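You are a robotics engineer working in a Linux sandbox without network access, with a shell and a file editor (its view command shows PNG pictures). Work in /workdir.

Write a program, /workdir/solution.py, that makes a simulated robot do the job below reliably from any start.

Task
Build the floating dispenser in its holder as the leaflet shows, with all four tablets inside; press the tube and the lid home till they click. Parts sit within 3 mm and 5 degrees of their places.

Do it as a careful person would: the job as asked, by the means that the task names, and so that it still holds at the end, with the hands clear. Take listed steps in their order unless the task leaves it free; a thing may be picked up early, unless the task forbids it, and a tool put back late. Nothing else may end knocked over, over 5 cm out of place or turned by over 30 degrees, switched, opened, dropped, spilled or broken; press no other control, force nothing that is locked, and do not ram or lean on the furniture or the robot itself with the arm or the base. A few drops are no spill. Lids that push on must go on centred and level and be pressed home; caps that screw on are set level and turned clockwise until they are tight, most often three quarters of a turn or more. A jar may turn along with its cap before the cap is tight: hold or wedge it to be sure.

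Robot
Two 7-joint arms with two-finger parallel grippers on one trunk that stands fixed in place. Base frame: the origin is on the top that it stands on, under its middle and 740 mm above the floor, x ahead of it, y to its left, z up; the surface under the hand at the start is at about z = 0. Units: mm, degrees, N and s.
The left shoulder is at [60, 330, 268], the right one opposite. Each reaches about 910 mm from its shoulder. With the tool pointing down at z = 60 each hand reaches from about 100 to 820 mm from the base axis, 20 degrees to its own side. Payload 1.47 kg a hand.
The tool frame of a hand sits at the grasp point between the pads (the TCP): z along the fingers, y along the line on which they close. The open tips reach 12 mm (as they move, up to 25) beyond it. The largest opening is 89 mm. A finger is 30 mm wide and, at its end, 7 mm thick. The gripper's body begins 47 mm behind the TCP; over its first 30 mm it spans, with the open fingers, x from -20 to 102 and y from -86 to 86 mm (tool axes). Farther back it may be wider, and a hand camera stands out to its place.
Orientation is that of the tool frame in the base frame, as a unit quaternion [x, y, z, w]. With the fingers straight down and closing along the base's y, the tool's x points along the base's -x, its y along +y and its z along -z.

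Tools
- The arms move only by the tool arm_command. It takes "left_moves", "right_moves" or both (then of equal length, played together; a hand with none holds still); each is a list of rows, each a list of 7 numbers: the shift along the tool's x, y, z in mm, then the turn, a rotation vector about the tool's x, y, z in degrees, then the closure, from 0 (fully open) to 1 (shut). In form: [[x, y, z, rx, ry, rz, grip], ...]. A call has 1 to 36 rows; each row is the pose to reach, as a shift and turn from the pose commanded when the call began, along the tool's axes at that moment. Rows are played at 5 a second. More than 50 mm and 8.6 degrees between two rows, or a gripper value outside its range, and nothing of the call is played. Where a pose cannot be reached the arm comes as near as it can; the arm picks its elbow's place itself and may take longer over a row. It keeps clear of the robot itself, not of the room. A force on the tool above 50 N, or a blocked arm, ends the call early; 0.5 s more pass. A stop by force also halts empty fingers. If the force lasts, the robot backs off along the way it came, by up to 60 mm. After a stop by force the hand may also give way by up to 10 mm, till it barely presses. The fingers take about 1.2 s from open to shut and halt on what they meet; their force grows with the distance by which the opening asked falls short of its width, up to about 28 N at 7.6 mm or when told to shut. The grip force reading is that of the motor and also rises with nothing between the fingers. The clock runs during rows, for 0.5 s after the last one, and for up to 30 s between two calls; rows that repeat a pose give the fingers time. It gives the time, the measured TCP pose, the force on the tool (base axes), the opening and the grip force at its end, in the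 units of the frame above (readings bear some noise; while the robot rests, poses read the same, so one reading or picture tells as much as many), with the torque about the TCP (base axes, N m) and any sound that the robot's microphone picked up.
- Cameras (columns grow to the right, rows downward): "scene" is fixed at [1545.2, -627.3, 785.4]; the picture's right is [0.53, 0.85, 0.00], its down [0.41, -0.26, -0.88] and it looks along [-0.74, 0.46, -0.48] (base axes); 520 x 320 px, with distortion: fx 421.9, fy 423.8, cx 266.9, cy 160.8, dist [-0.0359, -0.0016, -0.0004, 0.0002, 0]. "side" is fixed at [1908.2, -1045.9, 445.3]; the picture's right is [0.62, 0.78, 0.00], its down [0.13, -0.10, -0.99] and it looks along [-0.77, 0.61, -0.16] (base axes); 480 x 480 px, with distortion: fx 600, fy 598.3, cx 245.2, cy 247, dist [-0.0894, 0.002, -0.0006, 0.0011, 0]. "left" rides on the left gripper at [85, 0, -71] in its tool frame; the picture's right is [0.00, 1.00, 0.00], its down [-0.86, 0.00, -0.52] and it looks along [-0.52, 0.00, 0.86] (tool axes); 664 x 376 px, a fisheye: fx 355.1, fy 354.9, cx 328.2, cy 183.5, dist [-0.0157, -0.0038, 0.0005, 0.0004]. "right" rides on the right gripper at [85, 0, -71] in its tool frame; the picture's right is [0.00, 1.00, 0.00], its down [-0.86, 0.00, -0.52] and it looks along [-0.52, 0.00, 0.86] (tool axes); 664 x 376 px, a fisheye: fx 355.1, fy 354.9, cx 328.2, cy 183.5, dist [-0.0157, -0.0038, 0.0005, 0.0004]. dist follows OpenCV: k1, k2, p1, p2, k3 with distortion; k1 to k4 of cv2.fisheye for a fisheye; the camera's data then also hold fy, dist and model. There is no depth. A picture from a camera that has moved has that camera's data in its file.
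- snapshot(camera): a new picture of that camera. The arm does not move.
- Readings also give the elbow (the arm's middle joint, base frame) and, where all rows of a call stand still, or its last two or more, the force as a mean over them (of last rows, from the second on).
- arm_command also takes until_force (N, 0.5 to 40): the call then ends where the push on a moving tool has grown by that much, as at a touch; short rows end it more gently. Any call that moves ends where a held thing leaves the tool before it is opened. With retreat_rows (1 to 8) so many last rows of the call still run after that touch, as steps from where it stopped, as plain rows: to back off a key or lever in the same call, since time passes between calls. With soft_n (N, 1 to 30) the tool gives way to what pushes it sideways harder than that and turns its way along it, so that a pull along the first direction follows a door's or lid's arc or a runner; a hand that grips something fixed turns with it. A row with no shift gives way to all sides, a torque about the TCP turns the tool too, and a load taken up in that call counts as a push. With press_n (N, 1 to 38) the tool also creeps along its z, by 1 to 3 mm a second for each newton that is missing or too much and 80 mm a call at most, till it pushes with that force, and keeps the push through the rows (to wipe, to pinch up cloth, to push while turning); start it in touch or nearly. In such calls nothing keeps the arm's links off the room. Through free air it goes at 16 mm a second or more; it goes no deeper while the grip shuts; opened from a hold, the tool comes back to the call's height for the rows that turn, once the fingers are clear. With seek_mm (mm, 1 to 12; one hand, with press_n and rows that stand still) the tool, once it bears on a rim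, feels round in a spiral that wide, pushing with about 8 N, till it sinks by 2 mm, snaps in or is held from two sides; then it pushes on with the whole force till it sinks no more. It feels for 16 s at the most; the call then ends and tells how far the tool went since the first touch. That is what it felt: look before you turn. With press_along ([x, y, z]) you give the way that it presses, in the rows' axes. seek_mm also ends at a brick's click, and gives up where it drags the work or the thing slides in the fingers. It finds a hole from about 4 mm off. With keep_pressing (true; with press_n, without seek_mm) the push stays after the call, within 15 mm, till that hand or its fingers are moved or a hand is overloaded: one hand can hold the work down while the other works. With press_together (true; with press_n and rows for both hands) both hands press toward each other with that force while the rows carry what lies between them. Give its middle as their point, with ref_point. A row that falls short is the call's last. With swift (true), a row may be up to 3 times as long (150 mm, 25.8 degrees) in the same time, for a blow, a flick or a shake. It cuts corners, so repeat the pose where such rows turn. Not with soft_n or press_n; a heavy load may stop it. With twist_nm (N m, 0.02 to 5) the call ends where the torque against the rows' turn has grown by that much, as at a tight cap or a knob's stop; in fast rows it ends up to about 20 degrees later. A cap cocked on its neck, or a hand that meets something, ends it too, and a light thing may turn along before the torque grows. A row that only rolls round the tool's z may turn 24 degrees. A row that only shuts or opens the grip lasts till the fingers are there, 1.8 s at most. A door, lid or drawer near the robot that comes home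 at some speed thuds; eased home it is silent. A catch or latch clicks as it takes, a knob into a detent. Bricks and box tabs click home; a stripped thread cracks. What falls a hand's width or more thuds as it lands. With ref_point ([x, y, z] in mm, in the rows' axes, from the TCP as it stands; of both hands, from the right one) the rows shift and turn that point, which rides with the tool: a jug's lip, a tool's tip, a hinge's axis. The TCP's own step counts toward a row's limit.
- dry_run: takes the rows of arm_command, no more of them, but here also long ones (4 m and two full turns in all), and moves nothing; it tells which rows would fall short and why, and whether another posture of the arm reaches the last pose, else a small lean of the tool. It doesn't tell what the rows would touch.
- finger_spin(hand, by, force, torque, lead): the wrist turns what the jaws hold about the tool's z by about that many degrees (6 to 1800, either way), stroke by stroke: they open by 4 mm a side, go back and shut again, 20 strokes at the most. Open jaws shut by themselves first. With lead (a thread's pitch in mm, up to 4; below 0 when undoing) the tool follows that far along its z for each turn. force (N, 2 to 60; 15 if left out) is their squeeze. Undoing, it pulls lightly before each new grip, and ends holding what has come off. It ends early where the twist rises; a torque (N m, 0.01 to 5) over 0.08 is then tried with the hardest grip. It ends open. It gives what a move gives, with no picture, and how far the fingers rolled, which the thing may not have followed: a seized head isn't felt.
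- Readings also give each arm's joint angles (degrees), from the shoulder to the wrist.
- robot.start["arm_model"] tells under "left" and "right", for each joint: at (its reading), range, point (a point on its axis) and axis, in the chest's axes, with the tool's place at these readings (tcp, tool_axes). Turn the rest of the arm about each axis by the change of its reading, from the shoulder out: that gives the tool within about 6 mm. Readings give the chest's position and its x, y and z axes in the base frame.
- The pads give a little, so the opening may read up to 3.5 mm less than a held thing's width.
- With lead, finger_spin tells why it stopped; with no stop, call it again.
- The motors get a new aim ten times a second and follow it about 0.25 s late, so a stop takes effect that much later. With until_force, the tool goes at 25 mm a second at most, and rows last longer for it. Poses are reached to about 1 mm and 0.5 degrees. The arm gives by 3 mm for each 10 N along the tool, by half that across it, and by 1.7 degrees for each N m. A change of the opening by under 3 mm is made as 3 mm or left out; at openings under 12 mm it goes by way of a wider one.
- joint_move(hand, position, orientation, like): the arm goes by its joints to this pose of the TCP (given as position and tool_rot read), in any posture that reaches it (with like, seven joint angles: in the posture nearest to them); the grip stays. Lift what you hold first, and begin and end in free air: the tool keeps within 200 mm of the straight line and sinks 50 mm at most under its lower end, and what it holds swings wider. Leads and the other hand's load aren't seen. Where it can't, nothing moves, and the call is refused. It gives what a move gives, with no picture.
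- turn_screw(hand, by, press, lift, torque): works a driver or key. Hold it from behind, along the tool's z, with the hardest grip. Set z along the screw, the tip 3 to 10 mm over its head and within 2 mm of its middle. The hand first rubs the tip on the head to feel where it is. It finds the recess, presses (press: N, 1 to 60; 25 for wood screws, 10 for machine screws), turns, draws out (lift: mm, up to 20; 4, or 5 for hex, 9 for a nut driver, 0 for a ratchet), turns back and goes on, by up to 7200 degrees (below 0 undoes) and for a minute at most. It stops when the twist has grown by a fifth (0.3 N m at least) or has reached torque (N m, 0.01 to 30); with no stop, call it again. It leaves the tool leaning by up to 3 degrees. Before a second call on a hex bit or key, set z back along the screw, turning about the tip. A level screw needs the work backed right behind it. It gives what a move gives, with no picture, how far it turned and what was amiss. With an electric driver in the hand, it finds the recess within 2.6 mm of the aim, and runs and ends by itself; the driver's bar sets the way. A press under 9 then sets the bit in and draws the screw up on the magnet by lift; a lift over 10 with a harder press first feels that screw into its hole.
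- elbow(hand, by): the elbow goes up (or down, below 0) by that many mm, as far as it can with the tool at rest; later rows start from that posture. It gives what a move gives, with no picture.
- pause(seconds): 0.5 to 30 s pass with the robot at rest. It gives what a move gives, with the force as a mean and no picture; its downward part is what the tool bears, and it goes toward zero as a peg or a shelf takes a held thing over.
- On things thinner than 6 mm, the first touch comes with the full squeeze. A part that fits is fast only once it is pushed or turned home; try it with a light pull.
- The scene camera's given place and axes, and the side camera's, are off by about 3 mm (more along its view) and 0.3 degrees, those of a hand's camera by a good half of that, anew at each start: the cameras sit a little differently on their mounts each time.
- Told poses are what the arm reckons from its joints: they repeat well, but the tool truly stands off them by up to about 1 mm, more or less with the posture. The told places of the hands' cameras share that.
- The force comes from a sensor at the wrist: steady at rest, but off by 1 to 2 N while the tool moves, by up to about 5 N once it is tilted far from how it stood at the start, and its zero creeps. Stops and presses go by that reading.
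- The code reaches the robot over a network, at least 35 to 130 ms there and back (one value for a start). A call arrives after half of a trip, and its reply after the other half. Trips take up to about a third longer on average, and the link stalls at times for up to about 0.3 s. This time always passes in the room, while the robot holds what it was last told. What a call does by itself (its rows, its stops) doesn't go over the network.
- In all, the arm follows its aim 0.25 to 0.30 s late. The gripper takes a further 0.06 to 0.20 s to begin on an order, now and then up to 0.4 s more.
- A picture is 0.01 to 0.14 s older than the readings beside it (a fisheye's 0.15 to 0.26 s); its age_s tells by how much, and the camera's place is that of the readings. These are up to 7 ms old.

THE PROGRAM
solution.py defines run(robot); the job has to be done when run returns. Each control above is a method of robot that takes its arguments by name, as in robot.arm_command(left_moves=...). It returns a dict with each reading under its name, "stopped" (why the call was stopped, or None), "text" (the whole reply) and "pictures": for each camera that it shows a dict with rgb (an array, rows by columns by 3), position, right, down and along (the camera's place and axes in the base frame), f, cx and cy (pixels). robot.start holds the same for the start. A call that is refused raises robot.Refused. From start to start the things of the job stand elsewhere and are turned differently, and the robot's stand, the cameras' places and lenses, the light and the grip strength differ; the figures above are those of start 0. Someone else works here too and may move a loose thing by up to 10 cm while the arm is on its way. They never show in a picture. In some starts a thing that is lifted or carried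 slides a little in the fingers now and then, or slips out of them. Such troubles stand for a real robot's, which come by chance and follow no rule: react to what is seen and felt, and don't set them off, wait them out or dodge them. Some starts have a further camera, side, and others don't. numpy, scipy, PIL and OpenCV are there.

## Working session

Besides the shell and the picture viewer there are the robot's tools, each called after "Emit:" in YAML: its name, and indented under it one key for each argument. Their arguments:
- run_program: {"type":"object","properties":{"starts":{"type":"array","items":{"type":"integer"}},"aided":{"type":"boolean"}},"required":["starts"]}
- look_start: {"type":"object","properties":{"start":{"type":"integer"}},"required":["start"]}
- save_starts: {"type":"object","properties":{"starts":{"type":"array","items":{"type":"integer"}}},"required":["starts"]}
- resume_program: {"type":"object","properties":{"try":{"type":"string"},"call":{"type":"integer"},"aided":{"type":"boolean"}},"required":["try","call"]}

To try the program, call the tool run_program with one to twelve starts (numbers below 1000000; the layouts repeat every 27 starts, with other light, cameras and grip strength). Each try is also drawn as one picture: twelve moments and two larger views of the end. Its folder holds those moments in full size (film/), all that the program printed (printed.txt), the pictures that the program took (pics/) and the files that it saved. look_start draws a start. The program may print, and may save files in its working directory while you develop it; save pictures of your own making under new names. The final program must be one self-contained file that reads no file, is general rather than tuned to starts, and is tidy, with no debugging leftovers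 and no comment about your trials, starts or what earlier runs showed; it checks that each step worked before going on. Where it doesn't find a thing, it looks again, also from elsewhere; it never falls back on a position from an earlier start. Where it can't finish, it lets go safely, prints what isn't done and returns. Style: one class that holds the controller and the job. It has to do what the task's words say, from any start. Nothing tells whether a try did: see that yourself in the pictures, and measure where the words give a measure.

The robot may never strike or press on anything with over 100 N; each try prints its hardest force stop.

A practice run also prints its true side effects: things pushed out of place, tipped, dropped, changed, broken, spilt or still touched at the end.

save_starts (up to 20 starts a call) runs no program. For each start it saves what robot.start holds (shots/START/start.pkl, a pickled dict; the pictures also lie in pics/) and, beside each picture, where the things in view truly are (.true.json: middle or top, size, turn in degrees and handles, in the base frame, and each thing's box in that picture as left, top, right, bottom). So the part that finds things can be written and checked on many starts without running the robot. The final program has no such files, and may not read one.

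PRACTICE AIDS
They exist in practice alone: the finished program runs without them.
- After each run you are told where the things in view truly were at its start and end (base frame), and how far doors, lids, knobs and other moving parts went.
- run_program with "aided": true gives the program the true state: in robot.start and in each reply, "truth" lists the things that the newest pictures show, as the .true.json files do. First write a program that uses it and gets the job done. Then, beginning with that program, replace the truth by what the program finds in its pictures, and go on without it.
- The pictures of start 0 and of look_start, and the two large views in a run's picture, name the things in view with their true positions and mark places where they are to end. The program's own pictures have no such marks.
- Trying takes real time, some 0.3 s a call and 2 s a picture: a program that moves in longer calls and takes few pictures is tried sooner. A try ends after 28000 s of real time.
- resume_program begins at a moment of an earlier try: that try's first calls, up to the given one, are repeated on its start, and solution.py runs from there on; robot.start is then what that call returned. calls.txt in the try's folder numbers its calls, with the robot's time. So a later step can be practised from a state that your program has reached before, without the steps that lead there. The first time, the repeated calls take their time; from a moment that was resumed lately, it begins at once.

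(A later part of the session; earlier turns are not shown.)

Emit:
run_program:
  starts: [13,14,15,16,17,18,19,20,21,22,23,24]
  aided: true

```text
start 13: the program ran to its end; ended at 197 s after 118 calls; force stops 0; side effects: none; picture: runs/066_start13/film.png
truly, at the start (base frame, mm): flow sleeve middle [152.0, 155.0, 29.0], turned -93.0 degrees; ballast weight middle [385.0, -31.0, 7.0], turned 176.0 degrees; biofilm tablet middle [288.0, -188.0, 8.0], turned 17.0 degrees; biofilm tablet middle [219.0, -194.0, 8.0], turned 26.0 degrees; biofilm tablet middle [372.0, 129.0, 8.0], turned -101.0 degrees; biofilm tablet middle [379.0, -141.0, 8.0], turned -25.0 degrees; float middle [219.0, 300.0, 19.0], turned 70.0 degrees; tablet tube middle [138.0, -4.0, 27.0], turned 151.0 degrees; dispenser lid middle [135.0, -126.0, 9.0], turned 35.0 degrees; leaflet middle [549.0, -71.0, 133.0], turned -87.0 degrees
truly, at the end (base frame, mm): flow sleeve middle [120.0, 237.0, 26.0], turned 64.0 degrees; ballast weight middle [385.0, -31.0, 7.0], turned 176.0 degrees; biofilm tablet middle [288.0, -188.0, 8.0], turned 17.0 degrees; biofilm tablet middle [219.0, -194.0, 8.0], turned 26.0 degrees; biofilm tablet middle [372.0, 129.0, 8.0], turned -101.0 degrees; biofilm tablet middle [379.0, -141.0, 8.0], turned -25.0 degrees; float middle [219.0, 300.0, 19.0], turned 70.0 degrees; tablet tube middle [138.0, -4.0, 27.0], turned 151.0 degrees; dispenser lid middle [135.0, -126.0, 9.0], turned 35.0 degrees
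 118.7 s  [3] setback: the sleeve can't be taken where it is
 179.0 s  [9] setback: the sleeve can't be taken where it is
Stopped: the sleeve can't be taken where it is.
Not done: the sleeve is not in; the ballast is not in; the tube is not in; the tablet is not in; the tablet is not in; the tablet is not in; the tablet is not in; the float is not in; the lid is not in.

start 14: the program ran to its end; ended at 252 s after 153 calls; force stops 0; side effects: none; picture: runs/066_start14/film.png
truly, at the start (base frame, mm): flow sleeve middle [142.0, -166.0, 29.0], turned -120.0 degrees; ballast weight middle [227.0, -35.0, 7.0], turned 172.0 degrees; biofilm tablet middle [200.0, -398.0, 8.0], turned -99.0 degrees; biofilm tablet middle [141.0, -4.0, 8.0], turned -53.0 degrees; biofilm tablet middle [388.0, -9.0, 8.0], turned -42.0 degrees; biofilm tablet middle [343.0, -197.0, 8.0], turned 73.0 degrees; float middle [377.0, 138.0, 19.0], turned -148.0 degrees; tablet tube middle [174.0, 136.0, 27.0], turned 154.0 degrees; dispenser lid middle [461.0, -88.0, 9.0], turned 157.0 degrees; leaflet middle [665.0, -91.0, 133.0], turned -91.0 degrees
truly, at the end (base frame, mm): flow sleeve middle [540.0, -180.0, 26.0], turned -168.0 degrees; ballast weight middle [227.0, -35.0, 7.0], turned 172.0 degrees; biofilm tablet middle [200.0, -398.0, 8.0], turned -99.0 degrees; biofilm tablet middle [141.0, -4.0, 8.0], turned -53.0 degrees; biofilm tablet middle [388.0, -9.0, 8.0], turned -42.0 degrees; biofilm tablet middle [343.0, -198.0, 8.0], turned 73.0 degrees; float middle [377.0, 138.0, 19.0], turned -148.0 degrees; tablet tube middle [174.0, 136.0, 27.0], turned 154.0 degrees; dispenser lid middle [461.0, -88.0, 9.0], turned 157.0 degrees
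 183.2 s  [3] setback: the sleeve can't be taken where it is
 239.1 s  [9] setback: the sleeve can't be taken where it is
Stopped: the sleeve can't be taken where it is.
Not done: the sleeve is not in; the ballast is not in; the tube is not in; the tablet is not in; the tablet is not in; the tablet is not in; the tablet is not in; the float is not in; the lid is not in.

start 15: the program ran to its end; ended at 1240 s after 760 calls; force stops 0; side effects: none; picture: runs/066_start15/film.png
truly, at the start (base frame, mm): flow sleeve middle [263.0, 210.0, 29.0], turned -22.0 degrees; ballast weight middle [145.0, -123.0, 7.0], turned -68.0 degrees; biofilm tablet middle [383.0, -180.0, 8.0], turned -99.0 degrees; biofilm tablet middle [324.0, 94.0, 8.0], turned 16.0 degrees; biofilm tablet middle [378.0, -315.0, 8.0], turned -155.0 degrees; biofilm tablet middle [289.0, -286.0, 8.0], turned -59.0 degrees; float middle [511.0, 276.0, 19.0], turned -70.0 degrees; tablet tube middle [402.0, 22.0, 27.0], turned 96.0 degrees; dispenser lid middle [139.0, -211.0, 9.0], turned -162.0 degrees; leaflet middle [656.0, -89.0, 133.0], turned -87.0 degrees
truly, at the end (base frame, mm): flow sleeve middle [329.0, -50.0, 41.0], turned -43.0 degrees; ballast weight middle [329.0, -51.0, 23.0], turned -28.0 degrees; biofilm tablet middle [331.0, -50.0, 69.0], turned -75.0 degrees; biofilm tablet middle [329.0, -50.0, 110.0], turned -48.0 degrees; biofilm tablet middle [328.0, -50.0, 42.0], turned -100.0 degrees; biofilm tablet middle [330.0, -50.0, 94.0], turned -20.0 degrees; float middle [447.0, 39.0, 19.0], turned -55.0 degrees; tablet tube middle [329.0, -50.0, 93.0], turned 103.0 degrees; dispenser lid middle [139.0, -211.0, 9.0], turned -162.0 degrees
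 764.9 s  [3] setback: the float is not where or as it was seen
1070.2 s  [9] setback: the float is not seen in its place
Stopped: no float is on the table.
Not done: the float is not in; the lid is not in; the tablets do not all lie flat.

start 16: the program ran to its end; ended at 1182 s after 708 calls; force stops 0; side effects: none; picture: runs/066_start16/film.png
truly, at the start (base frame, mm): flow sleeve middle [688.0, 121.0, 29.0], turned 178.0 degrees; ballast weight middle [813.0, 43.0, 7.0], turned 165.0 degrees; biofilm tablet middle [336.0, 194.0, 8.0], turned -20.0 degrees; biofilm tablet middle [350.0, -1.0, 8.0], turned 18.0 degrees; biofilm tablet middle [487.0, 77.0, 8.0], turned 127.0 degrees; biofilm tablet middle [482.0, 195.0, 8.0], turned 159.0 degrees; float middle [730.0, -156.0, 19.0], turned -119.0 degrees; tablet tube middle [691.0, 21.0, 27.0], turned -166.0 degrees; dispenser lid middle [437.0, -114.0, 9.0], turned 157.0 degrees; leaflet middle [493.0, -384.0, 133.0], turned -174.0 degrees
truly, at the end (base frame, mm): flow sleeve middle [551.0, -30.0, 41.0], turned 163.0 degrees; ballast weight middle [551.0, -31.0, 23.0], turned -143.0 degrees; biofilm tablet middle [551.0, -30.0, 94.0], turned -50.0 degrees; biofilm tablet middle [550.0, -30.0, 68.0], turned 90.0 degrees; biofilm tablet middle [551.0, -29.0, 110.0], turned 142.0 degrees; biofilm tablet middle [552.0, -30.0, 42.0], turned 133.0 degrees; float middle [550.0, -30.0, 123.0], turned -77.0 degrees; tablet tube middle [551.0, -30.0, 93.0], turned 175.0 degrees; dispenser lid middle [551.0, -30.0, 151.0], turned 53.0 degrees; leaflet middle [493.0, -385.0, 133.0], turned -174.0 degrees
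Not done: the tablets do not all lie flat.

start 17: the program ran to its end; ended at 431 s after 297 calls; force stops 0; side effects: none; picture: runs/066_start17/film.png
truly, at the start (base frame, mm): flow sleeve middle [629.0, -6.0, 29.0], turned -115.0 degrees; ballast weight middle [493.0, -167.0, 7.0], turned 121.0 degrees; biofilm tablet middle [686.0, -189.0, 8.0], turned -55.0 degrees; biofilm tablet middle [436.0, -81.0, 8.0], turned -7.0 degrees; biofilm tablet middle [549.0, 13.0, 8.0], turned -81.0 degrees; biofilm tablet middle [547.0, 95.0, 8.0], turned 24.0 degrees; float middle [176.0, 24.0, 19.0], turned -22.0 degrees; tablet tube middle [352.0, 141.0, 27.0], turned 56.0 degrees; dispenser lid middle [485.0, 191.0, 9.0], turned -75.0 degrees; leaflet middle [506.0, 366.0, 133.0], turned 7.0 degrees
truly, at the end (base frame, mm): flow sleeve middle [451.0, 30.0, 41.0], turned -105.0 degrees; ballast weight middle [451.0, 30.0, 23.0], turned 127.0 degrees; biofilm tablet middle [450.0, 31.0, 90.0], turned -7.0 degrees; biofilm tablet middle [451.0, 29.0, 42.0], turned 15.0 degrees; biofilm tablet middle [451.0, 29.0, 74.0], turned -89.0 degrees; biofilm tablet middle [451.0, 30.0, 58.0], turned 26.0 degrees; float middle [450.0, 31.0, 123.0], turned -50.0 degrees; tablet tube middle [451.0, 30.0, 93.0], turned 47.0 degrees; dispenser lid middle [451.0, 30.0, 151.0], turned -80.0 degrees; leaflet middle [506.0, 366.0, 133.0], turned 7.0 degrees
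Done: the dispenser is built.

start 18: the program ran to its end; ended at 1406 s after 825 calls; force stops 0; side effects: none; picture: runs/066_start18/film.png
truly, at the start (base frame, mm): flow sleeve middle [438.0, -186.0, 29.0], turned 1.0 degrees; ballast weight middle [163.0, -179.0, 7.0], turned 27.0 degrees; biofilm tablet middle [370.0, -127.0, 8.0], turned -63.0 degrees; biofilm tablet middle [276.0, -285.0, 8.0], turned -168.0 degrees; biofilm tablet middle [308.0, -219.0, 8.0], turned 152.0 degrees; biofilm tablet middle [363.0, -331.0, 8.0], turned 180.0 degrees; float middle [321.0, 205.0, 19.0], turned 31.0 degrees; tablet tube middle [122.0, -49.0, 27.0], turned -129.0 degrees; dispenser lid middle [357.0, -12.0, 9.0], turned 77.0 degrees; leaflet middle [593.0, -149.0, 133.0], turned -90.0 degrees
truly, at the end (base frame, mm): flow sleeve middle [279.0, -100.0, 41.0], turned 0.0 degrees; biofilm tablet middle [280.0, -99.0, 74.0], turned -34.0 degrees; biofilm tablet middle [280.0, -100.0, 42.0], turned -96.0 degrees; biofilm tablet middle [280.0, -100.0, 90.0], turned 152.0 degrees; biofilm tablet middle [280.0, -99.0, 58.0], turned -130.0 degrees; float middle [359.0, 87.0, 20.0], turned -19.0 degrees; tablet tube middle [279.0, -100.0, 93.0], turned -85.0 degrees; dispenser lid middle [410.0, 52.0, 9.0], turned 83.0 degrees
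 267.5 s  [3] setback: the sleeve did not come down on the table
1006.3 s  [3] setback: no float is on the table
1368.2 s  [9] setback: the float is not where or as it was seen
Stopped: the float is not where or as it was seen.
Not done: the float is not in; the lid is not in.

start 19: the program ran to its end; ended at 1404 s after 788 calls; force stops 0; side effects: fd tablet on the floor; picture: runs/066_start19/film.png
truly, at the start (base frame, mm): flow sleeve middle [602.0, -115.0, 29.0], turned -101.0 degrees; ballast weight middle [368.0, -92.0, 7.0], turned -141.0 degrees; biofilm tablet middle [478.0, 173.0, 8.0], turned 157.0 degrees; biofilm tablet middle [666.0, -37.0, 8.0], turned -145.0 degrees; biofilm tablet middle [726.0, -180.0, 8.0], turned -49.0 degrees; biofilm tablet middle [602.0, -44.0, 8.0], turned 178.0 degrees; float middle [202.0, -63.0, 19.0], turned 35.0 degrees; tablet tube middle [283.0, 110.0, 27.0], turned 85.0 degrees; dispenser lid middle [603.0, 160.0, 9.0], turned -90.0 degrees
truly, at the end (base frame, mm): flow sleeve middle [550.0, 30.0, 41.0], turned -84.0 degrees; ballast weight middle [551.0, 30.0, 23.0], turned -139.0 degrees; biofilm tablet middle [550.0, 31.0, 42.0], turned 119.0 degrees; biofilm tablet middle [549.0, 31.0, 74.0], turned -117.0 degrees; biofilm tablet middle [653.0, -2471.0, -722.0], turned 92.0 degrees; biofilm tablet middle [551.0, 31.0, 58.0], turned -171.0 degrees; float middle [202.0, -63.0, 19.0], turned 35.0 degrees; tablet tube middle [550.0, 30.0, 93.0], turned 157.0 degrees; dispenser lid middle [603.0, 160.0, 9.0], turned -90.0 degrees
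 661.6 s  [3] setback: the tablet is not seen in its place
1294.4 s  [9] setback: the tablet is not seen in its place
Stopped: no tablet is on the table.
Not done: the tablet is not in; the float is not in; the lid is not in.

start 20: the program ran to its end; ended at 834 s after 520 calls; force stops 0; side effects: fd tube was dropped, not set down; fd float was dropped, not set down; picture: runs/066_start20/film.png
truly, at the start (base frame, mm): flow sleeve middle [720.0, 122.0, 29.0], turned -130.0 degrees; ballast weight middle [624.0, -202.0, 7.0], turned 125.0 degrees; biofilm tablet middle [435.0, -203.0, 8.0], turned -99.0 degrees; biofilm tablet middle [313.0, -36.0, 8.0], turned -7.0 degrees; biofilm tablet middle [205.0, 34.0, 8.0], turned 73.0 degrees; biofilm tablet middle [212.0, 190.0, 8.0], turned -82.0 degrees; float middle [674.0, -63.0, 19.0], turned 116.0 degrees; tablet tube middle [505.0, 199.0, 27.0], turned 154.0 degrees; dispenser lid middle [297.0, -133.0, 9.0], turned -131.0 degrees; leaflet middle [475.0, -354.0, 133.0], turned 180.0 degrees
truly, at the end (base frame, mm): flow sleeve middle [451.0, -30.0, 41.0], turned -154.0 degrees; ballast weight middle [451.0, -30.0, 23.0], turned 139.0 degrees; biofilm tablet middle [452.0, -30.0, 58.0], turned -87.0 degrees; biofilm tablet middle [451.0, -30.0, 90.0], turned -19.0 degrees; biofilm tablet middle [450.0, -30.0, 42.0], turned 67.0 degrees; biofilm tablet middle [450.0, -30.0, 74.0], turned -120.0 degrees; float middle [451.0, -30.0, 123.0], turned 102.0 degrees; tablet tube middle [451.0, -30.0, 93.0], turned 116.0 degrees; dispenser lid middle [451.0, -30.0, 151.0], turned 116.0 degrees; leaflet middle [475.0, -354.0, 133.0], turned 180.0 degrees
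 696.6 s  [3] setback: the lid is not where or as it was seen
Done: the dispenser is built.

start 21: the program ran to its end; ended at 1030 s after 618 calls; force stops 0; side effects: none; picture: runs/066_start21/film.png
truly, at the start (base frame, mm): flow sleeve middle [255.0, 309.0, 29.0], turned 168.0 degrees; ballast weight middle [464.0, 62.0, 7.0], turned -160.0 degrees; biofilm tablet middle [447.0, -51.0, 8.0], turned 35.0 degrees; biofilm tablet middle [159.0, -43.0, 8.0], turned 28.0 degrees; biofilm tablet middle [472.0, -236.0, 8.0], turned -105.0 degrees; biofilm tablet middle [309.0, -138.0, 8.0], turned -59.0 degrees; float middle [470.0, 305.0, 19.0], turned 138.0 degrees; tablet tube middle [175.0, -218.0, 27.0], turned -141.0 degrees; dispenser lid middle [395.0, -173.0, 9.0], turned -176.0 degrees; leaflet middle [669.0, -172.0, 133.0], turned -85.0 degrees
truly, at the end (base frame, mm): flow sleeve middle [330.0, -49.0, 41.0], turned 94.0 degrees; ballast weight middle [331.0, -49.0, 23.0], turned -75.0 degrees; biofilm tablet middle [331.0, -49.0, 42.0], turned 55.0 degrees; biofilm tablet middle [330.0, -50.0, 74.0], turned 10.0 degrees; biofilm tablet middle [329.0, -49.0, 90.0], turned 147.0 degrees; biofilm tablet middle [330.0, -49.0, 58.0], turned -21.0 degrees; float middle [330.0, -49.0, 123.0], turned 107.0 degrees; tablet tube middle [330.0, -49.0, 93.0], turned 137.0 degrees; dispenser lid middle [330.0, -49.0, 151.0], turned -140.0 degrees
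Done: the dispenser is built.

start 22: the program ran to its end; ended at 937 s after 578 calls; force stops 0; side effects: none; picture: runs/066_start22/film.png
truly, at the start (base frame, mm): flow sleeve middle [504.0, -298.0, 29.0], turned 120.0 degrees; ballast weight middle [272.0, -200.0, 7.0], turned 133.0 degrees; biofilm tablet middle [334.0, -71.0, 8.0], turned -115.0 degrees; biofilm tablet middle [482.0, -57.0, 8.0], turned -74.0 degrees; biofilm tablet middle [548.0, -157.0, 8.0], turned 165.0 degrees; biofilm tablet middle [642.0, -244.0, 8.0], turned -32.0 degrees; float middle [191.0, 208.0, 19.0], turned 11.0 degrees; tablet tube middle [192.0, -78.0, 27.0], turned 59.0 degrees; dispenser lid middle [462.0, -440.0, 9.0], turned 1.0 degrees; leaflet middle [682.0, 12.0, 133.0], turned -55.0 degrees
truly, at the end (base frame, mm): flow sleeve middle [411.0, -156.0, 41.0], turned 100.0 degrees; ballast weight middle [411.0, -156.0, 23.0], turned 108.0 degrees; biofilm tablet middle [410.0, -157.0, 42.0], turned -122.0 degrees; biofilm tablet middle [410.0, -155.0, 74.0], turned -59.0 degrees; biofilm tablet middle [410.0, -155.0, 58.0], turned 165.0 degrees; biofilm tablet middle [410.0, -156.0, 90.0], turned -15.0 degrees; float middle [411.0, -157.0, 123.0], turned -71.0 degrees; tablet tube middle [411.0, -156.0, 93.0], turned 104.0 degrees; dispenser lid middle [411.0, -156.0, 151.0], turned -133.0 degrees
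Done: the dispenser is built.

start 23: the program ran to its end; ended at 1284 s after 788 calls; force stops 0; side effects: none; picture: runs/066_start23/film.png
truly, at the start (base frame, mm): flow sleeve middle [165.0, 233.0, 29.0], turned 49.0 degrees; ballast weight middle [371.0, 218.0, 7.0], turned -26.0 degrees; biofilm tablet middle [232.0, 16.0, 8.0], turned -107.0 degrees; biofilm tablet middle [300.0, -269.0, 8.0], turned 22.0 degrees; biofilm tablet middle [244.0, 150.0, 8.0], turned -152.0 degrees; biofilm tablet middle [366.0, -199.0, 8.0], turned 47.0 degrees; float middle [437.0, 383.0, 19.0], turned -152.0 degrees; tablet tube middle [259.0, 359.0, 27.0], turned -70.0 degrees; dispenser lid middle [464.0, -211.0, 9.0], turned 30.0 degrees; leaflet middle [688.0, -66.0, 133.0], turned -86.0 degrees
truly, at the end (base frame, mm): flow sleeve middle [329.0, 50.0, 41.0], turned 88.0 degrees; ballast weight middle [328.0, 49.0, 23.0], turned -39.0 degrees; biofilm tablet middle [330.0, 50.0, 42.0], turned -92.0 degrees; biofilm tablet middle [328.0, 50.0, 90.0], turned 53.0 degrees; biofilm tablet middle [330.0, 50.0, 74.0], turned 162.0 degrees; biofilm tablet middle [329.0, 50.0, 58.0], turned 52.0 degrees; float middle [329.0, 49.0, 123.0], turned 154.0 degrees; tablet tube middle [329.0, 50.0, 93.0], turned -104.0 degrees; dispenser lid middle [329.0, 50.0, 151.0], turned 30.0 degrees
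 451.6 s  [3] setback: the ballast did not come to hand
Done: the dispenser is built.

start 24: the program ran to its end; ended at 544 s after 333 calls; force stops 0; side effects: none; picture: runs/066_start24/film.png
truly, at the start (base frame, mm): flow sleeve middle [146.0, 19.0, 29.0], turned 10.0 degrees; ballast weight middle [248.0, 233.0, 7.0], turned 151.0 degrees; biofilm tablet middle [353.0, 60.0, 8.0], turned -127.0 degrees; biofilm tablet middle [510.0, -236.0, 8.0], turned 97.0 degrees; biofilm tablet middle [443.0, -44.0, 8.0], turned -164.0 degrees; biofilm tablet middle [399.0, -337.0, 8.0], turned 62.0 degrees; float middle [403.0, 262.0, 19.0], turned 72.0 degrees; tablet tube middle [447.0, 83.0, 27.0], turned -84.0 degrees; dispenser lid middle [167.0, -152.0, 9.0], turned 38.0 degrees; leaflet middle [679.0, -129.0, 133.0], turned -97.0 degrees
truly, at the end (base frame, mm): flow sleeve middle [330.0, -100.0, 41.0], turned -29.0 degrees; ballast weight middle [643.0, 278.0, 7.0], turned -163.0 degrees; biofilm tablet middle [343.0, 66.0, 8.0], turned -126.0 degrees; biofilm tablet middle [510.0, -236.0, 8.0], turned 97.0 degrees; biofilm tablet middle [443.0, -44.0, 8.0], turned -164.0 degrees; biofilm tablet middle [399.0, -337.0, 8.0], turned 62.0 degrees; float middle [403.0, 262.0, 19.0], turned 72.0 degrees; tablet tube middle [447.0, 83.0, 27.0], turned -84.0 degrees; dispenser lid middle [167.0, -152.0, 9.0], turned 38.0 degrees
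 340.9 s  [3] setback: the ballast is not where or as it was seen
 488.2 s  [9] setback: the ballast did not come down on the table
Stopped: the ballast did not come down on the table.
 535.0 s  [3] setback: the ballast did not come down on the table
Not done: the ballast is not in; the tube is not in; the tablet is not in; the tablet is not in; the tablet is not in; the tablet is not in; the float is not in; the lid is not in.
```

```bash
cd /workdir; grep -c dropped runs/066*/log.txt | tr '\n' ' '; echo; for s in 15 16; do echo "== $s"; grep -E "dropped|is in|down tablet" runs/066_start$s/log.txt | sed -n '4,22p' | cut -c1-110; done; echo == 24; awk '$1>150 && $1<400' runs/066_start24/log.txt | cut -c1-150; echo == 18;  awk '$1>800 && $1<1010' runs/066_start18/log.txt | cut -c1-150
```

```text
runs/066_start13/log.txt:1 runs/066_start14/log.txt:1 runs/066_start15/log.txt:4 runs/066_start16/log.txt:7 runs/066_start17/log.txt:4 runs/066_start18/log.txt:6 runs/066_start19/log.txt:2 runs/066_start20/log.txt:7 runs/066_start21/log.txt:7 runs/066_start22/log.txt:8 runs/066_start23/log.txt:5 runs/066_start24/log.txt:1 
== 15
 301.3 s  the tube is in
 315.7  . dropped tablet [328.  -51.7 215.7]
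 387.9  . down tablet [-0.11  0.34  0.14] [-0.1  0.1  0.8] True
 393.5 s  the tablet is in
 446.3  . down tablet [-0.29 -0.42  0.24] [-0.5  0.9  0.5] True
 451.7 s  the tablet is in
 473.1  . dropped tablet [333.   46.2 217.2]
 531.8  . down tablet [-0.21  0.11  0.24] [0.1 1.2 0.9] True
 537.4 s  the tablet is in
 581.6  . down tablet [-0.44  0.03 -0.06] [-0.5  0.3  0.8] True
 587.5 s  the tablet is in
 615.1  . dropped float [329.  -49.3 235.5]
== 16
 362.5 s  the ballast is in
 386.6  . dropped tube [596.3 152.2 110.9]
 493.4 s  the tube is in
 506.3  . dropped tablet [348.9  -0.8 216.3]
 531.4  . down tablet [ 0.99  0.69 -0.36] [ 0.8 -0.8  1.3] True
 536.5 s  the tablet is in
 551.5  . dropped tablet [549.1 -30.3 216. ]
 665.8  . down tablet [0.76 0.49 0.74] [ 0.1 -0.4  0.9] True
 671.1 s  the tablet is in
 692.9  . down tablet [-0.36  0.99  0.74] [-0.1 -0.6  0.8] True
 698.1 s  the tablet is in
 874.7  . down tablet [ 0.75  0.78 -0.26] [ 0.2 -1.1  1.6] True
 880.7 s  the tablet is in
 910.2  . dropped float [ 601.8 -190.4  233.7]
 941.7 s  the float is in
 961.9  . dropped lid [551.  -29.5 213.4]
1174.9 s  the lid is in
== 24
 152.3  . tip [-0.17  0.01  0.08] [ 0.   0.5 -0.4] False
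 153.5  . tip [-0.45 -0.02  0.18] [ 0.1  0.3 -0.5] False
 154.9  . tip [-0.05 -0.62 -0.42] [ 0.1  0.1 -0.1] False
 156.7  . tip [-0.26  0.64 -0.12] [ 0.4 -0.2 -0.4] False
 163.3  . inspect right sleeve [330.16 -99.69  41.22] 1.0 ballast 2 24 False
 165.4  . inspect right sleeve [330.65 -99.11  41.4 ] 0.97 ballast 2 25 False
 170.5  . inspect right sleeve [329.76 -99.44  41.51] 0.99 ballast 2 26 False
 170.5  . edge [329.8  -99.36  41.55] [326.52 -97.81  33.5 ] 46.84 0.28 27
 170.5  . edge [329.88 -99.37  41.49] [ 333.71 -101.92   33.5 ] 73.71 0.32 28
 170.5 s  setback: the ballast is not seen in its place
 203.4  . fallen ballast 5 33
 313.4  . on edge [346.25  78.03  17.   -89.81   0.88]
 327.7  . locate tablet [349.49  68.43   8.  ] [ 0.62 -0.21  0.  ] 0.0 0.0 0.49 0.74 [0.39 0.14] 0.0 54
 331.0  . inspect right sleeve [329.44 -98.86  41.67] 0.97 sleeve 1 55 True
 333.1  . locate tablet [365.12  54.71   6.5 ] [-2.91  2.99 -1.5 ] 0.0 0.0 0.51 0.69 [0.13 0.39] 0.0 56
 333.1 s  setback: the ballast is not where or as it was seen
 340.9  . locate tablet [365.75  54.06   6.5 ] [-2.32  2.81 -1.5 ] 0.0 0.0 0.51 0.69 [0.16 0.38] 0.0 59
 340.9 s  setback: the ballast is not where or as it was seen
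== 18
 803.6  . put lid True [-0.07 -0.06 -1.22] 0.0
 819.0  . inspect right tube [279.14 -99.22  91.93] 0.5 tablet 7 110 True -1.2 [0.49] True
 823.3  . locate float [320.62 205.09  19.  ] [-1.2   0.31  0.  ] 0.0 0.0 0.68 0.92 [] 0.0 111
 829.8  . grip float 55.7 27.6 [ 0.58  0.21 -0.29] tilt 0.0
 831.2  . held float [-0.48  0.16 29.73] [-0.04  0.16  0.33] -0.6 0.79 55.7 112
 835.7  . dropped float [278.5 -98.9 234.4]
 840.2  . slip None [278.3 -99.  255. ] 0.0
 840.2 s  setback: the float slipped out of the fingers
 845.5  . inspect right tube [ 278.93 -100.2    92.97] 0.55 float 8 113 False
 847.3  . inspect right tube [ 279.21 -100.88   91.99] 0.5 float 8 114 False
 853.6  . inspect right tube [ 280.04 -100.55   92.35] 0.51 float 8 115 False
 853.6 s  setback: the float is not seen in its place
 893.9  . fallen float 5 120 [340.41  37.48  74.22] [ 0.31  0.95 -0.03] 0.49 49.41 True
 908.7  . inspect left tube [ 279.46 -100.57   92.93] 0.57 tablet 7 123 True -2.45 [0.44] True
 912.2  . locate float [360.37  89.58  19.  ] [-10.32  -3.33   0.  ] 0.0 0.0 0.23 0.0 [] 0.0 124
 912.2 s  setback: the float is not where or as it was seen
1006.3 s  setback: no float is on the table
```

```bash
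cd /workdir; grep -l "lie flat" runs/*/printed.txt; grep -l "the lid is in" runs/*/log.txt | wc -l
```

```text
runs/066_start15/printed.txt
runs/066_start16/printed.txt
127
```

View /workdir/start0/pics/000_scene.png

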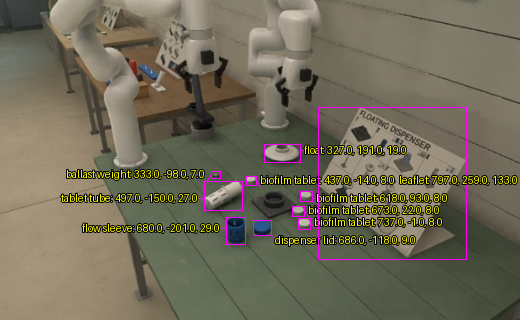

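```bash
cd /workdir; sed -n 117,195p src/30_vision.py; sed -n 14,85p src/10_head.py; grep -h "locate float" runs/066_start15/log.txt runs/066_start18/log.txt runs/065_start4/log.txt | cut -c1-120
```

```text
# ------------------------------------------------------------------------------------------
# Measuring a part by its edges
# ------------------------------------------------------------------------------------------
def moved(part, twist):
    """The part shifted and turned about its middle by six numbers."""
    return thing(part.kind, part.centre + twist[:3], turn(twist[3:]) @ part.axis)


def edge_profiles(view, part, shape, twists, reach):
    """Edge strength across each visible edge of a part, and how far each twist shifts that edge."""
    points, tangents = visible_edges(shape, part.centre, part.axis, view.pos)
    pixels = project(view, points)
    keep = in_picture(view, pixels, 3) & ~behind_fingers(view, points, 0.3)
    points, tangents, pixels = points[keep], tangents[keep], pixels[keep]
    offsets = np.arange(-reach, reach + 0.01, 0.5)
    if not len(points):
        return np.zeros((0, len(offsets))), np.zeros((0, len(twists)))
    along = unit(project(view, points + 0.1 * tangents) - pixels)
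    normal = along[:, ::-1] * [1, -1]
    line = pixels[:, None] + normal[:, None] * offsets[:, None]
    colours = sum(sample(view.smooth, line + step * along[:, None]) for step in (-1.5, 0, 1.5)) / 3
    strength = np.linalg.norm(np.gradient(colours, 0.5, axis=1), axis=-1) * in_picture(view, line, 1)
    motions = twists[:, None, :3] + np.cross(np.radians(twists[:, None, 3:]), points - part.centre)
    shifts = ((project(view, points + 0.01 * motions) - pixels) * normal).sum(-1).T / 0.01
    return ndimage.gaussian_filter1d(strength, 0.8, axis=1), shifts


def fit_edges(views, part, twists, search=0, shape=None):
    """Fits a part's pose to the edges in some views. Each row of `twists` is one way in which it
    may be off, scaled to the expected size of that error; the first `search` of them are tried on
    a grid before the fine fit. The result's `support` is the share that was found of its `edges` in sight."""
    shape, twists = shape or PARTS[part.kind], np.array(twists, float)
    amounts = np.zeros(len(twists))

    def profiles(reach):
        found = [edge_profiles(view, moved(part, amounts @ twists), shape, twists, reach) for view in views]
        return np.vstack([each[0] for each in found]), np.vstack([each[1] for each in found])

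    for span in (2.0, 0.6) if search else ():
        strength, shifts = profiles(30)
        strength = ndimage.gaussian_filter1d(strength / (strength + 8), span, axis=1)
        grid = np.stack(np.meshgrid(*[np.linspace(-span, span, 21 if search > 2 else 41)] * search), -1)
        grid = grid.reshape(-1, search)
        columns = np.clip(np.round(grid @ shifts[:, :search].T * 2).astype(int) + 60, 0, 120)
        amounts[:search] += grid[strength[np.arange(len(strength)), columns].sum(1).argmax()]
    support = 0.0
    for reach in (3.0, 2.0, 2.0, 2.0):
        strength, shifts = profiles(reach)
        if len(strength) < 12:
            break
        rows, peak = np.arange(len(strength)), strength.argmax(1)
        inner = np.clip(peak, 1, strength.shape[1] - 2)
        before, top, after = (strength[rows, inner + step] for step in (-1, 0, 1))
        offset = (inner + np.clip((before - after) / (2 * (before - 2 * top + after) - 1e-6), -1, 1)) / 2 - reach
        weight = (peak == inner) * np.clip((top - 1.5) / 5, 0, 1)
        step = np.zeros(len(twists))
        for _ in range(4):
            error = offset - shifts @ step
            robust = weight / (1 + (error / 0.6) ** 2) ** 2 if step.any() else weight
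            step = np.linalg.solve((shifts.T * robust) @ shifts + np.eye(len(twists)),
                                   (shifts.T * robust) @ offset - amounts)
        amounts += step
        support = np.mean((weight > 0.2) & (abs(offset - shifts @ step) < 1.0))
    result = moved(part, amounts @ twists)
    result.support, result.edges = support, len(strength)
    return result


def twists_along(rot, *errors):
    """Rows for fit_edges from pairs (index of the shift or turn along the axes `rot`, its size)."""
    rows = np.zeros((len(errors), 6))
    for row, (index, size) in zip(rows, errors):
        row[index // 3 * 3:index // 3 * 3 + 3] = size * rot[:, index % 3]
    return rows



# ------------------------------------------------------------------------------------------
# The robot
# ------------------------------------------------------------------------------------------
HANDS = ("left", "right")
SIDE = {"left": 1, "right": -1}
OTHER = {"left": "right", "right": "left"}
UP = np.array([0.0, 0.0, 1.0])
TOOL_DOWN = np.diag([-1.0, 1.0, -1.0])
FULL_OPENING = 89.0
CAMERA_PLACE = np.array([85.0, 0.0, -71.0])
CAMERA_PITCH = 31.1
ROW_SHIFT, ROW_TURN, CALL_ROWS = 42.0, 8.0, 21
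STRAIGHTEST_ELBOW = 42.0
PEDESTAL_RADIUS = 78.0
# Places (for the left hand; mirrored for the right) and tilts from which the table is first looked over.
SURVEY_POSES = (((400, 170, 410), 0), ((250, 190, 375), -31), ((480, 200, 410), 20), ((400, 240, 470), -10))


def turn(vector):
    """Rotation matrix of a rotation vector in degrees."""
    return Rotation.from_rotvec(vector, degrees=True).as_matrix()


def turn_between(first, second):
    """Rotation vector, in the base frame, that takes one orientation to another."""
    return Rotation.from_matrix(second @ first.T).as_rotvec(degrees=True)


def unit(vector):
    return vector / (np.linalg.norm(vector, axis=-1, keepdims=True) + 1e-12)


def wrap(angle):
    return (angle + 180.0) % 360.0 - 180.0


def heading(vector):
    return np.degrees(np.arctan2(vector[1], vector[0]))


def level(angle):
    """Horizontal unit vector with the given heading."""
    return np.array([np.cos(np.radians(angle)), np.sin(np.radians(angle)), 0.0])


def slant(axis):
    """Angle between a unit vector and the vertical."""
    return np.degrees(np.arccos(np.clip(axis[2], -1.0, 1.0)))


def attitude(yaw, tilt=0.0):
    """Tool orientation whose camera faces `yaw` and whose fingers lean by `tilt` that way."""
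    return turn([0, 0, yaw]) @ turn([0, -tilt, 0]) @ TOOL_DOWN


def yaw_and_tilt(rot):
    yaw = heading(rot[:, 1]) - 90.0
    return yaw, np.degrees(np.arctan2(rot[:, 2] @ level(yaw), -rot[2, 2]))


def frame_along(axis):
    """Any orientation whose z is the given axis."""
    first = unit(np.cross([0.0, 1.0, 0.0] if abs(axis[1]) < 0.9 else [1.0, 0.0, 0.0], axis))
    return np.column_stack([first, np.cross(axis, first), axis])


def tip_reach(opening):
    """How far the finger tips stand beyond the TCP; the fingers swing on 55 mm links."""
    return np.sqrt(55.0 ** 2 - (opening / 2 - 9.0) ** 2) - 30.0


 602.9  . locate float [510.66 276.23  19.  ] [0.03 1.13 0.  ] 0.0 0.0 0.76 0.93 [] 0.0 90
 724.2  . locate float [445.43  40.89  19.  ] [ -2.18 -10.78   0.  ] 0.0 0.0 0.17 0.34 [] 0.0 109
 764.9  . locate float [445.71  35.41  19.  ] [-1.43  7.44  0.  ] 0.0 0.0 0.18 0.28 [] 0.0 117
 805.7  . locate float [446.01  42.51  19.  ] [  6.28 -10.09   0.  ] 0.0 0.0 0.12 0.33 [] 0.0 125
 862.1  . locate float [445.59  41.05  19.  ] [4.93 8.13 0.  ] 0.0 0.0 0.17 0.35 [] 0.0 133
 885.8  . locate float [448.05  37.18  19.  ] [7.78 7.44 0.  ] 0.0 0.0 0.11 0.32 [] 0.0 139
 912.8  . locate float [444.25  36.99  19.  ] [ 5.05 10.25  0.  ] 0.0 0.0 0.15 0.0 [] 0.0 146
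 823.3  . locate float [320.62 205.09  19.  ] [-1.2   0.31  0.  ] 0.0 0.0 0.68 0.92 [] 0.0 111
 912.2  . locate float [360.37  89.58  19.  ] [-10.32  -3.33   0.  ] 0.0 0.0 0.23 0.0 [] 0.0 124
1118.4  . locate float [361.5   94.06  19.  ] [  7.86 -10.22   0.  ] 0.0 0.0 0.11 0.26 [] 0.0 157
1215.9  . locate float [345.   126.83  19.  ] [-9.78  8.76  0.  ] 0.0 0.0 0.1 -0.03 [] 0.0 172
1317.5  . locate float [360.6  120.72  19.  ] [4.34 4.35 0.  ] 0.0 0.0 0.09 -0.03 [] 0.0 188
1350.2  . locate float [358.74  89.57  19.  ] [ -3.61 -10.63   0.  ] 0.0 0.0 0.19 0.0 [] 0.0 193
1368.2  . locate float [358.08  88.98  19.  ] [ 2.94 -3.91  0.  ] 0.0 0.0 0.2 0.35 [] 0.0 198
1398.0  . locate float [357.43  86.05  19.  ] [0.33 3.04 0.  ] 0.0 0.0 0.24 0.0 [] 0.0 203
 841.3  . locate float [499.1  363.71  19.  ] [0.5  1.05 0.  ] 0.0 0.0 0.76 0.93 [] 0.0 125
 923.8  . locate float [484.7  181.38  19.  ] [-1.75  2.11  0.  ] 0.0 0.0 0.23 0.41 [] 0.0 138
 947.9  . locate float [487.81 183.94  19.  ] [ 4.85 -9.91  0.  ] 0.0 0.0 0.18 0.0 [] 0.0 144
1497.2  . locate float [487.98 181.04  19.  ] [ 7.48 -3.35  0.  ] 0.0 0.0 0.16 0.0 [] 0.0 236
```

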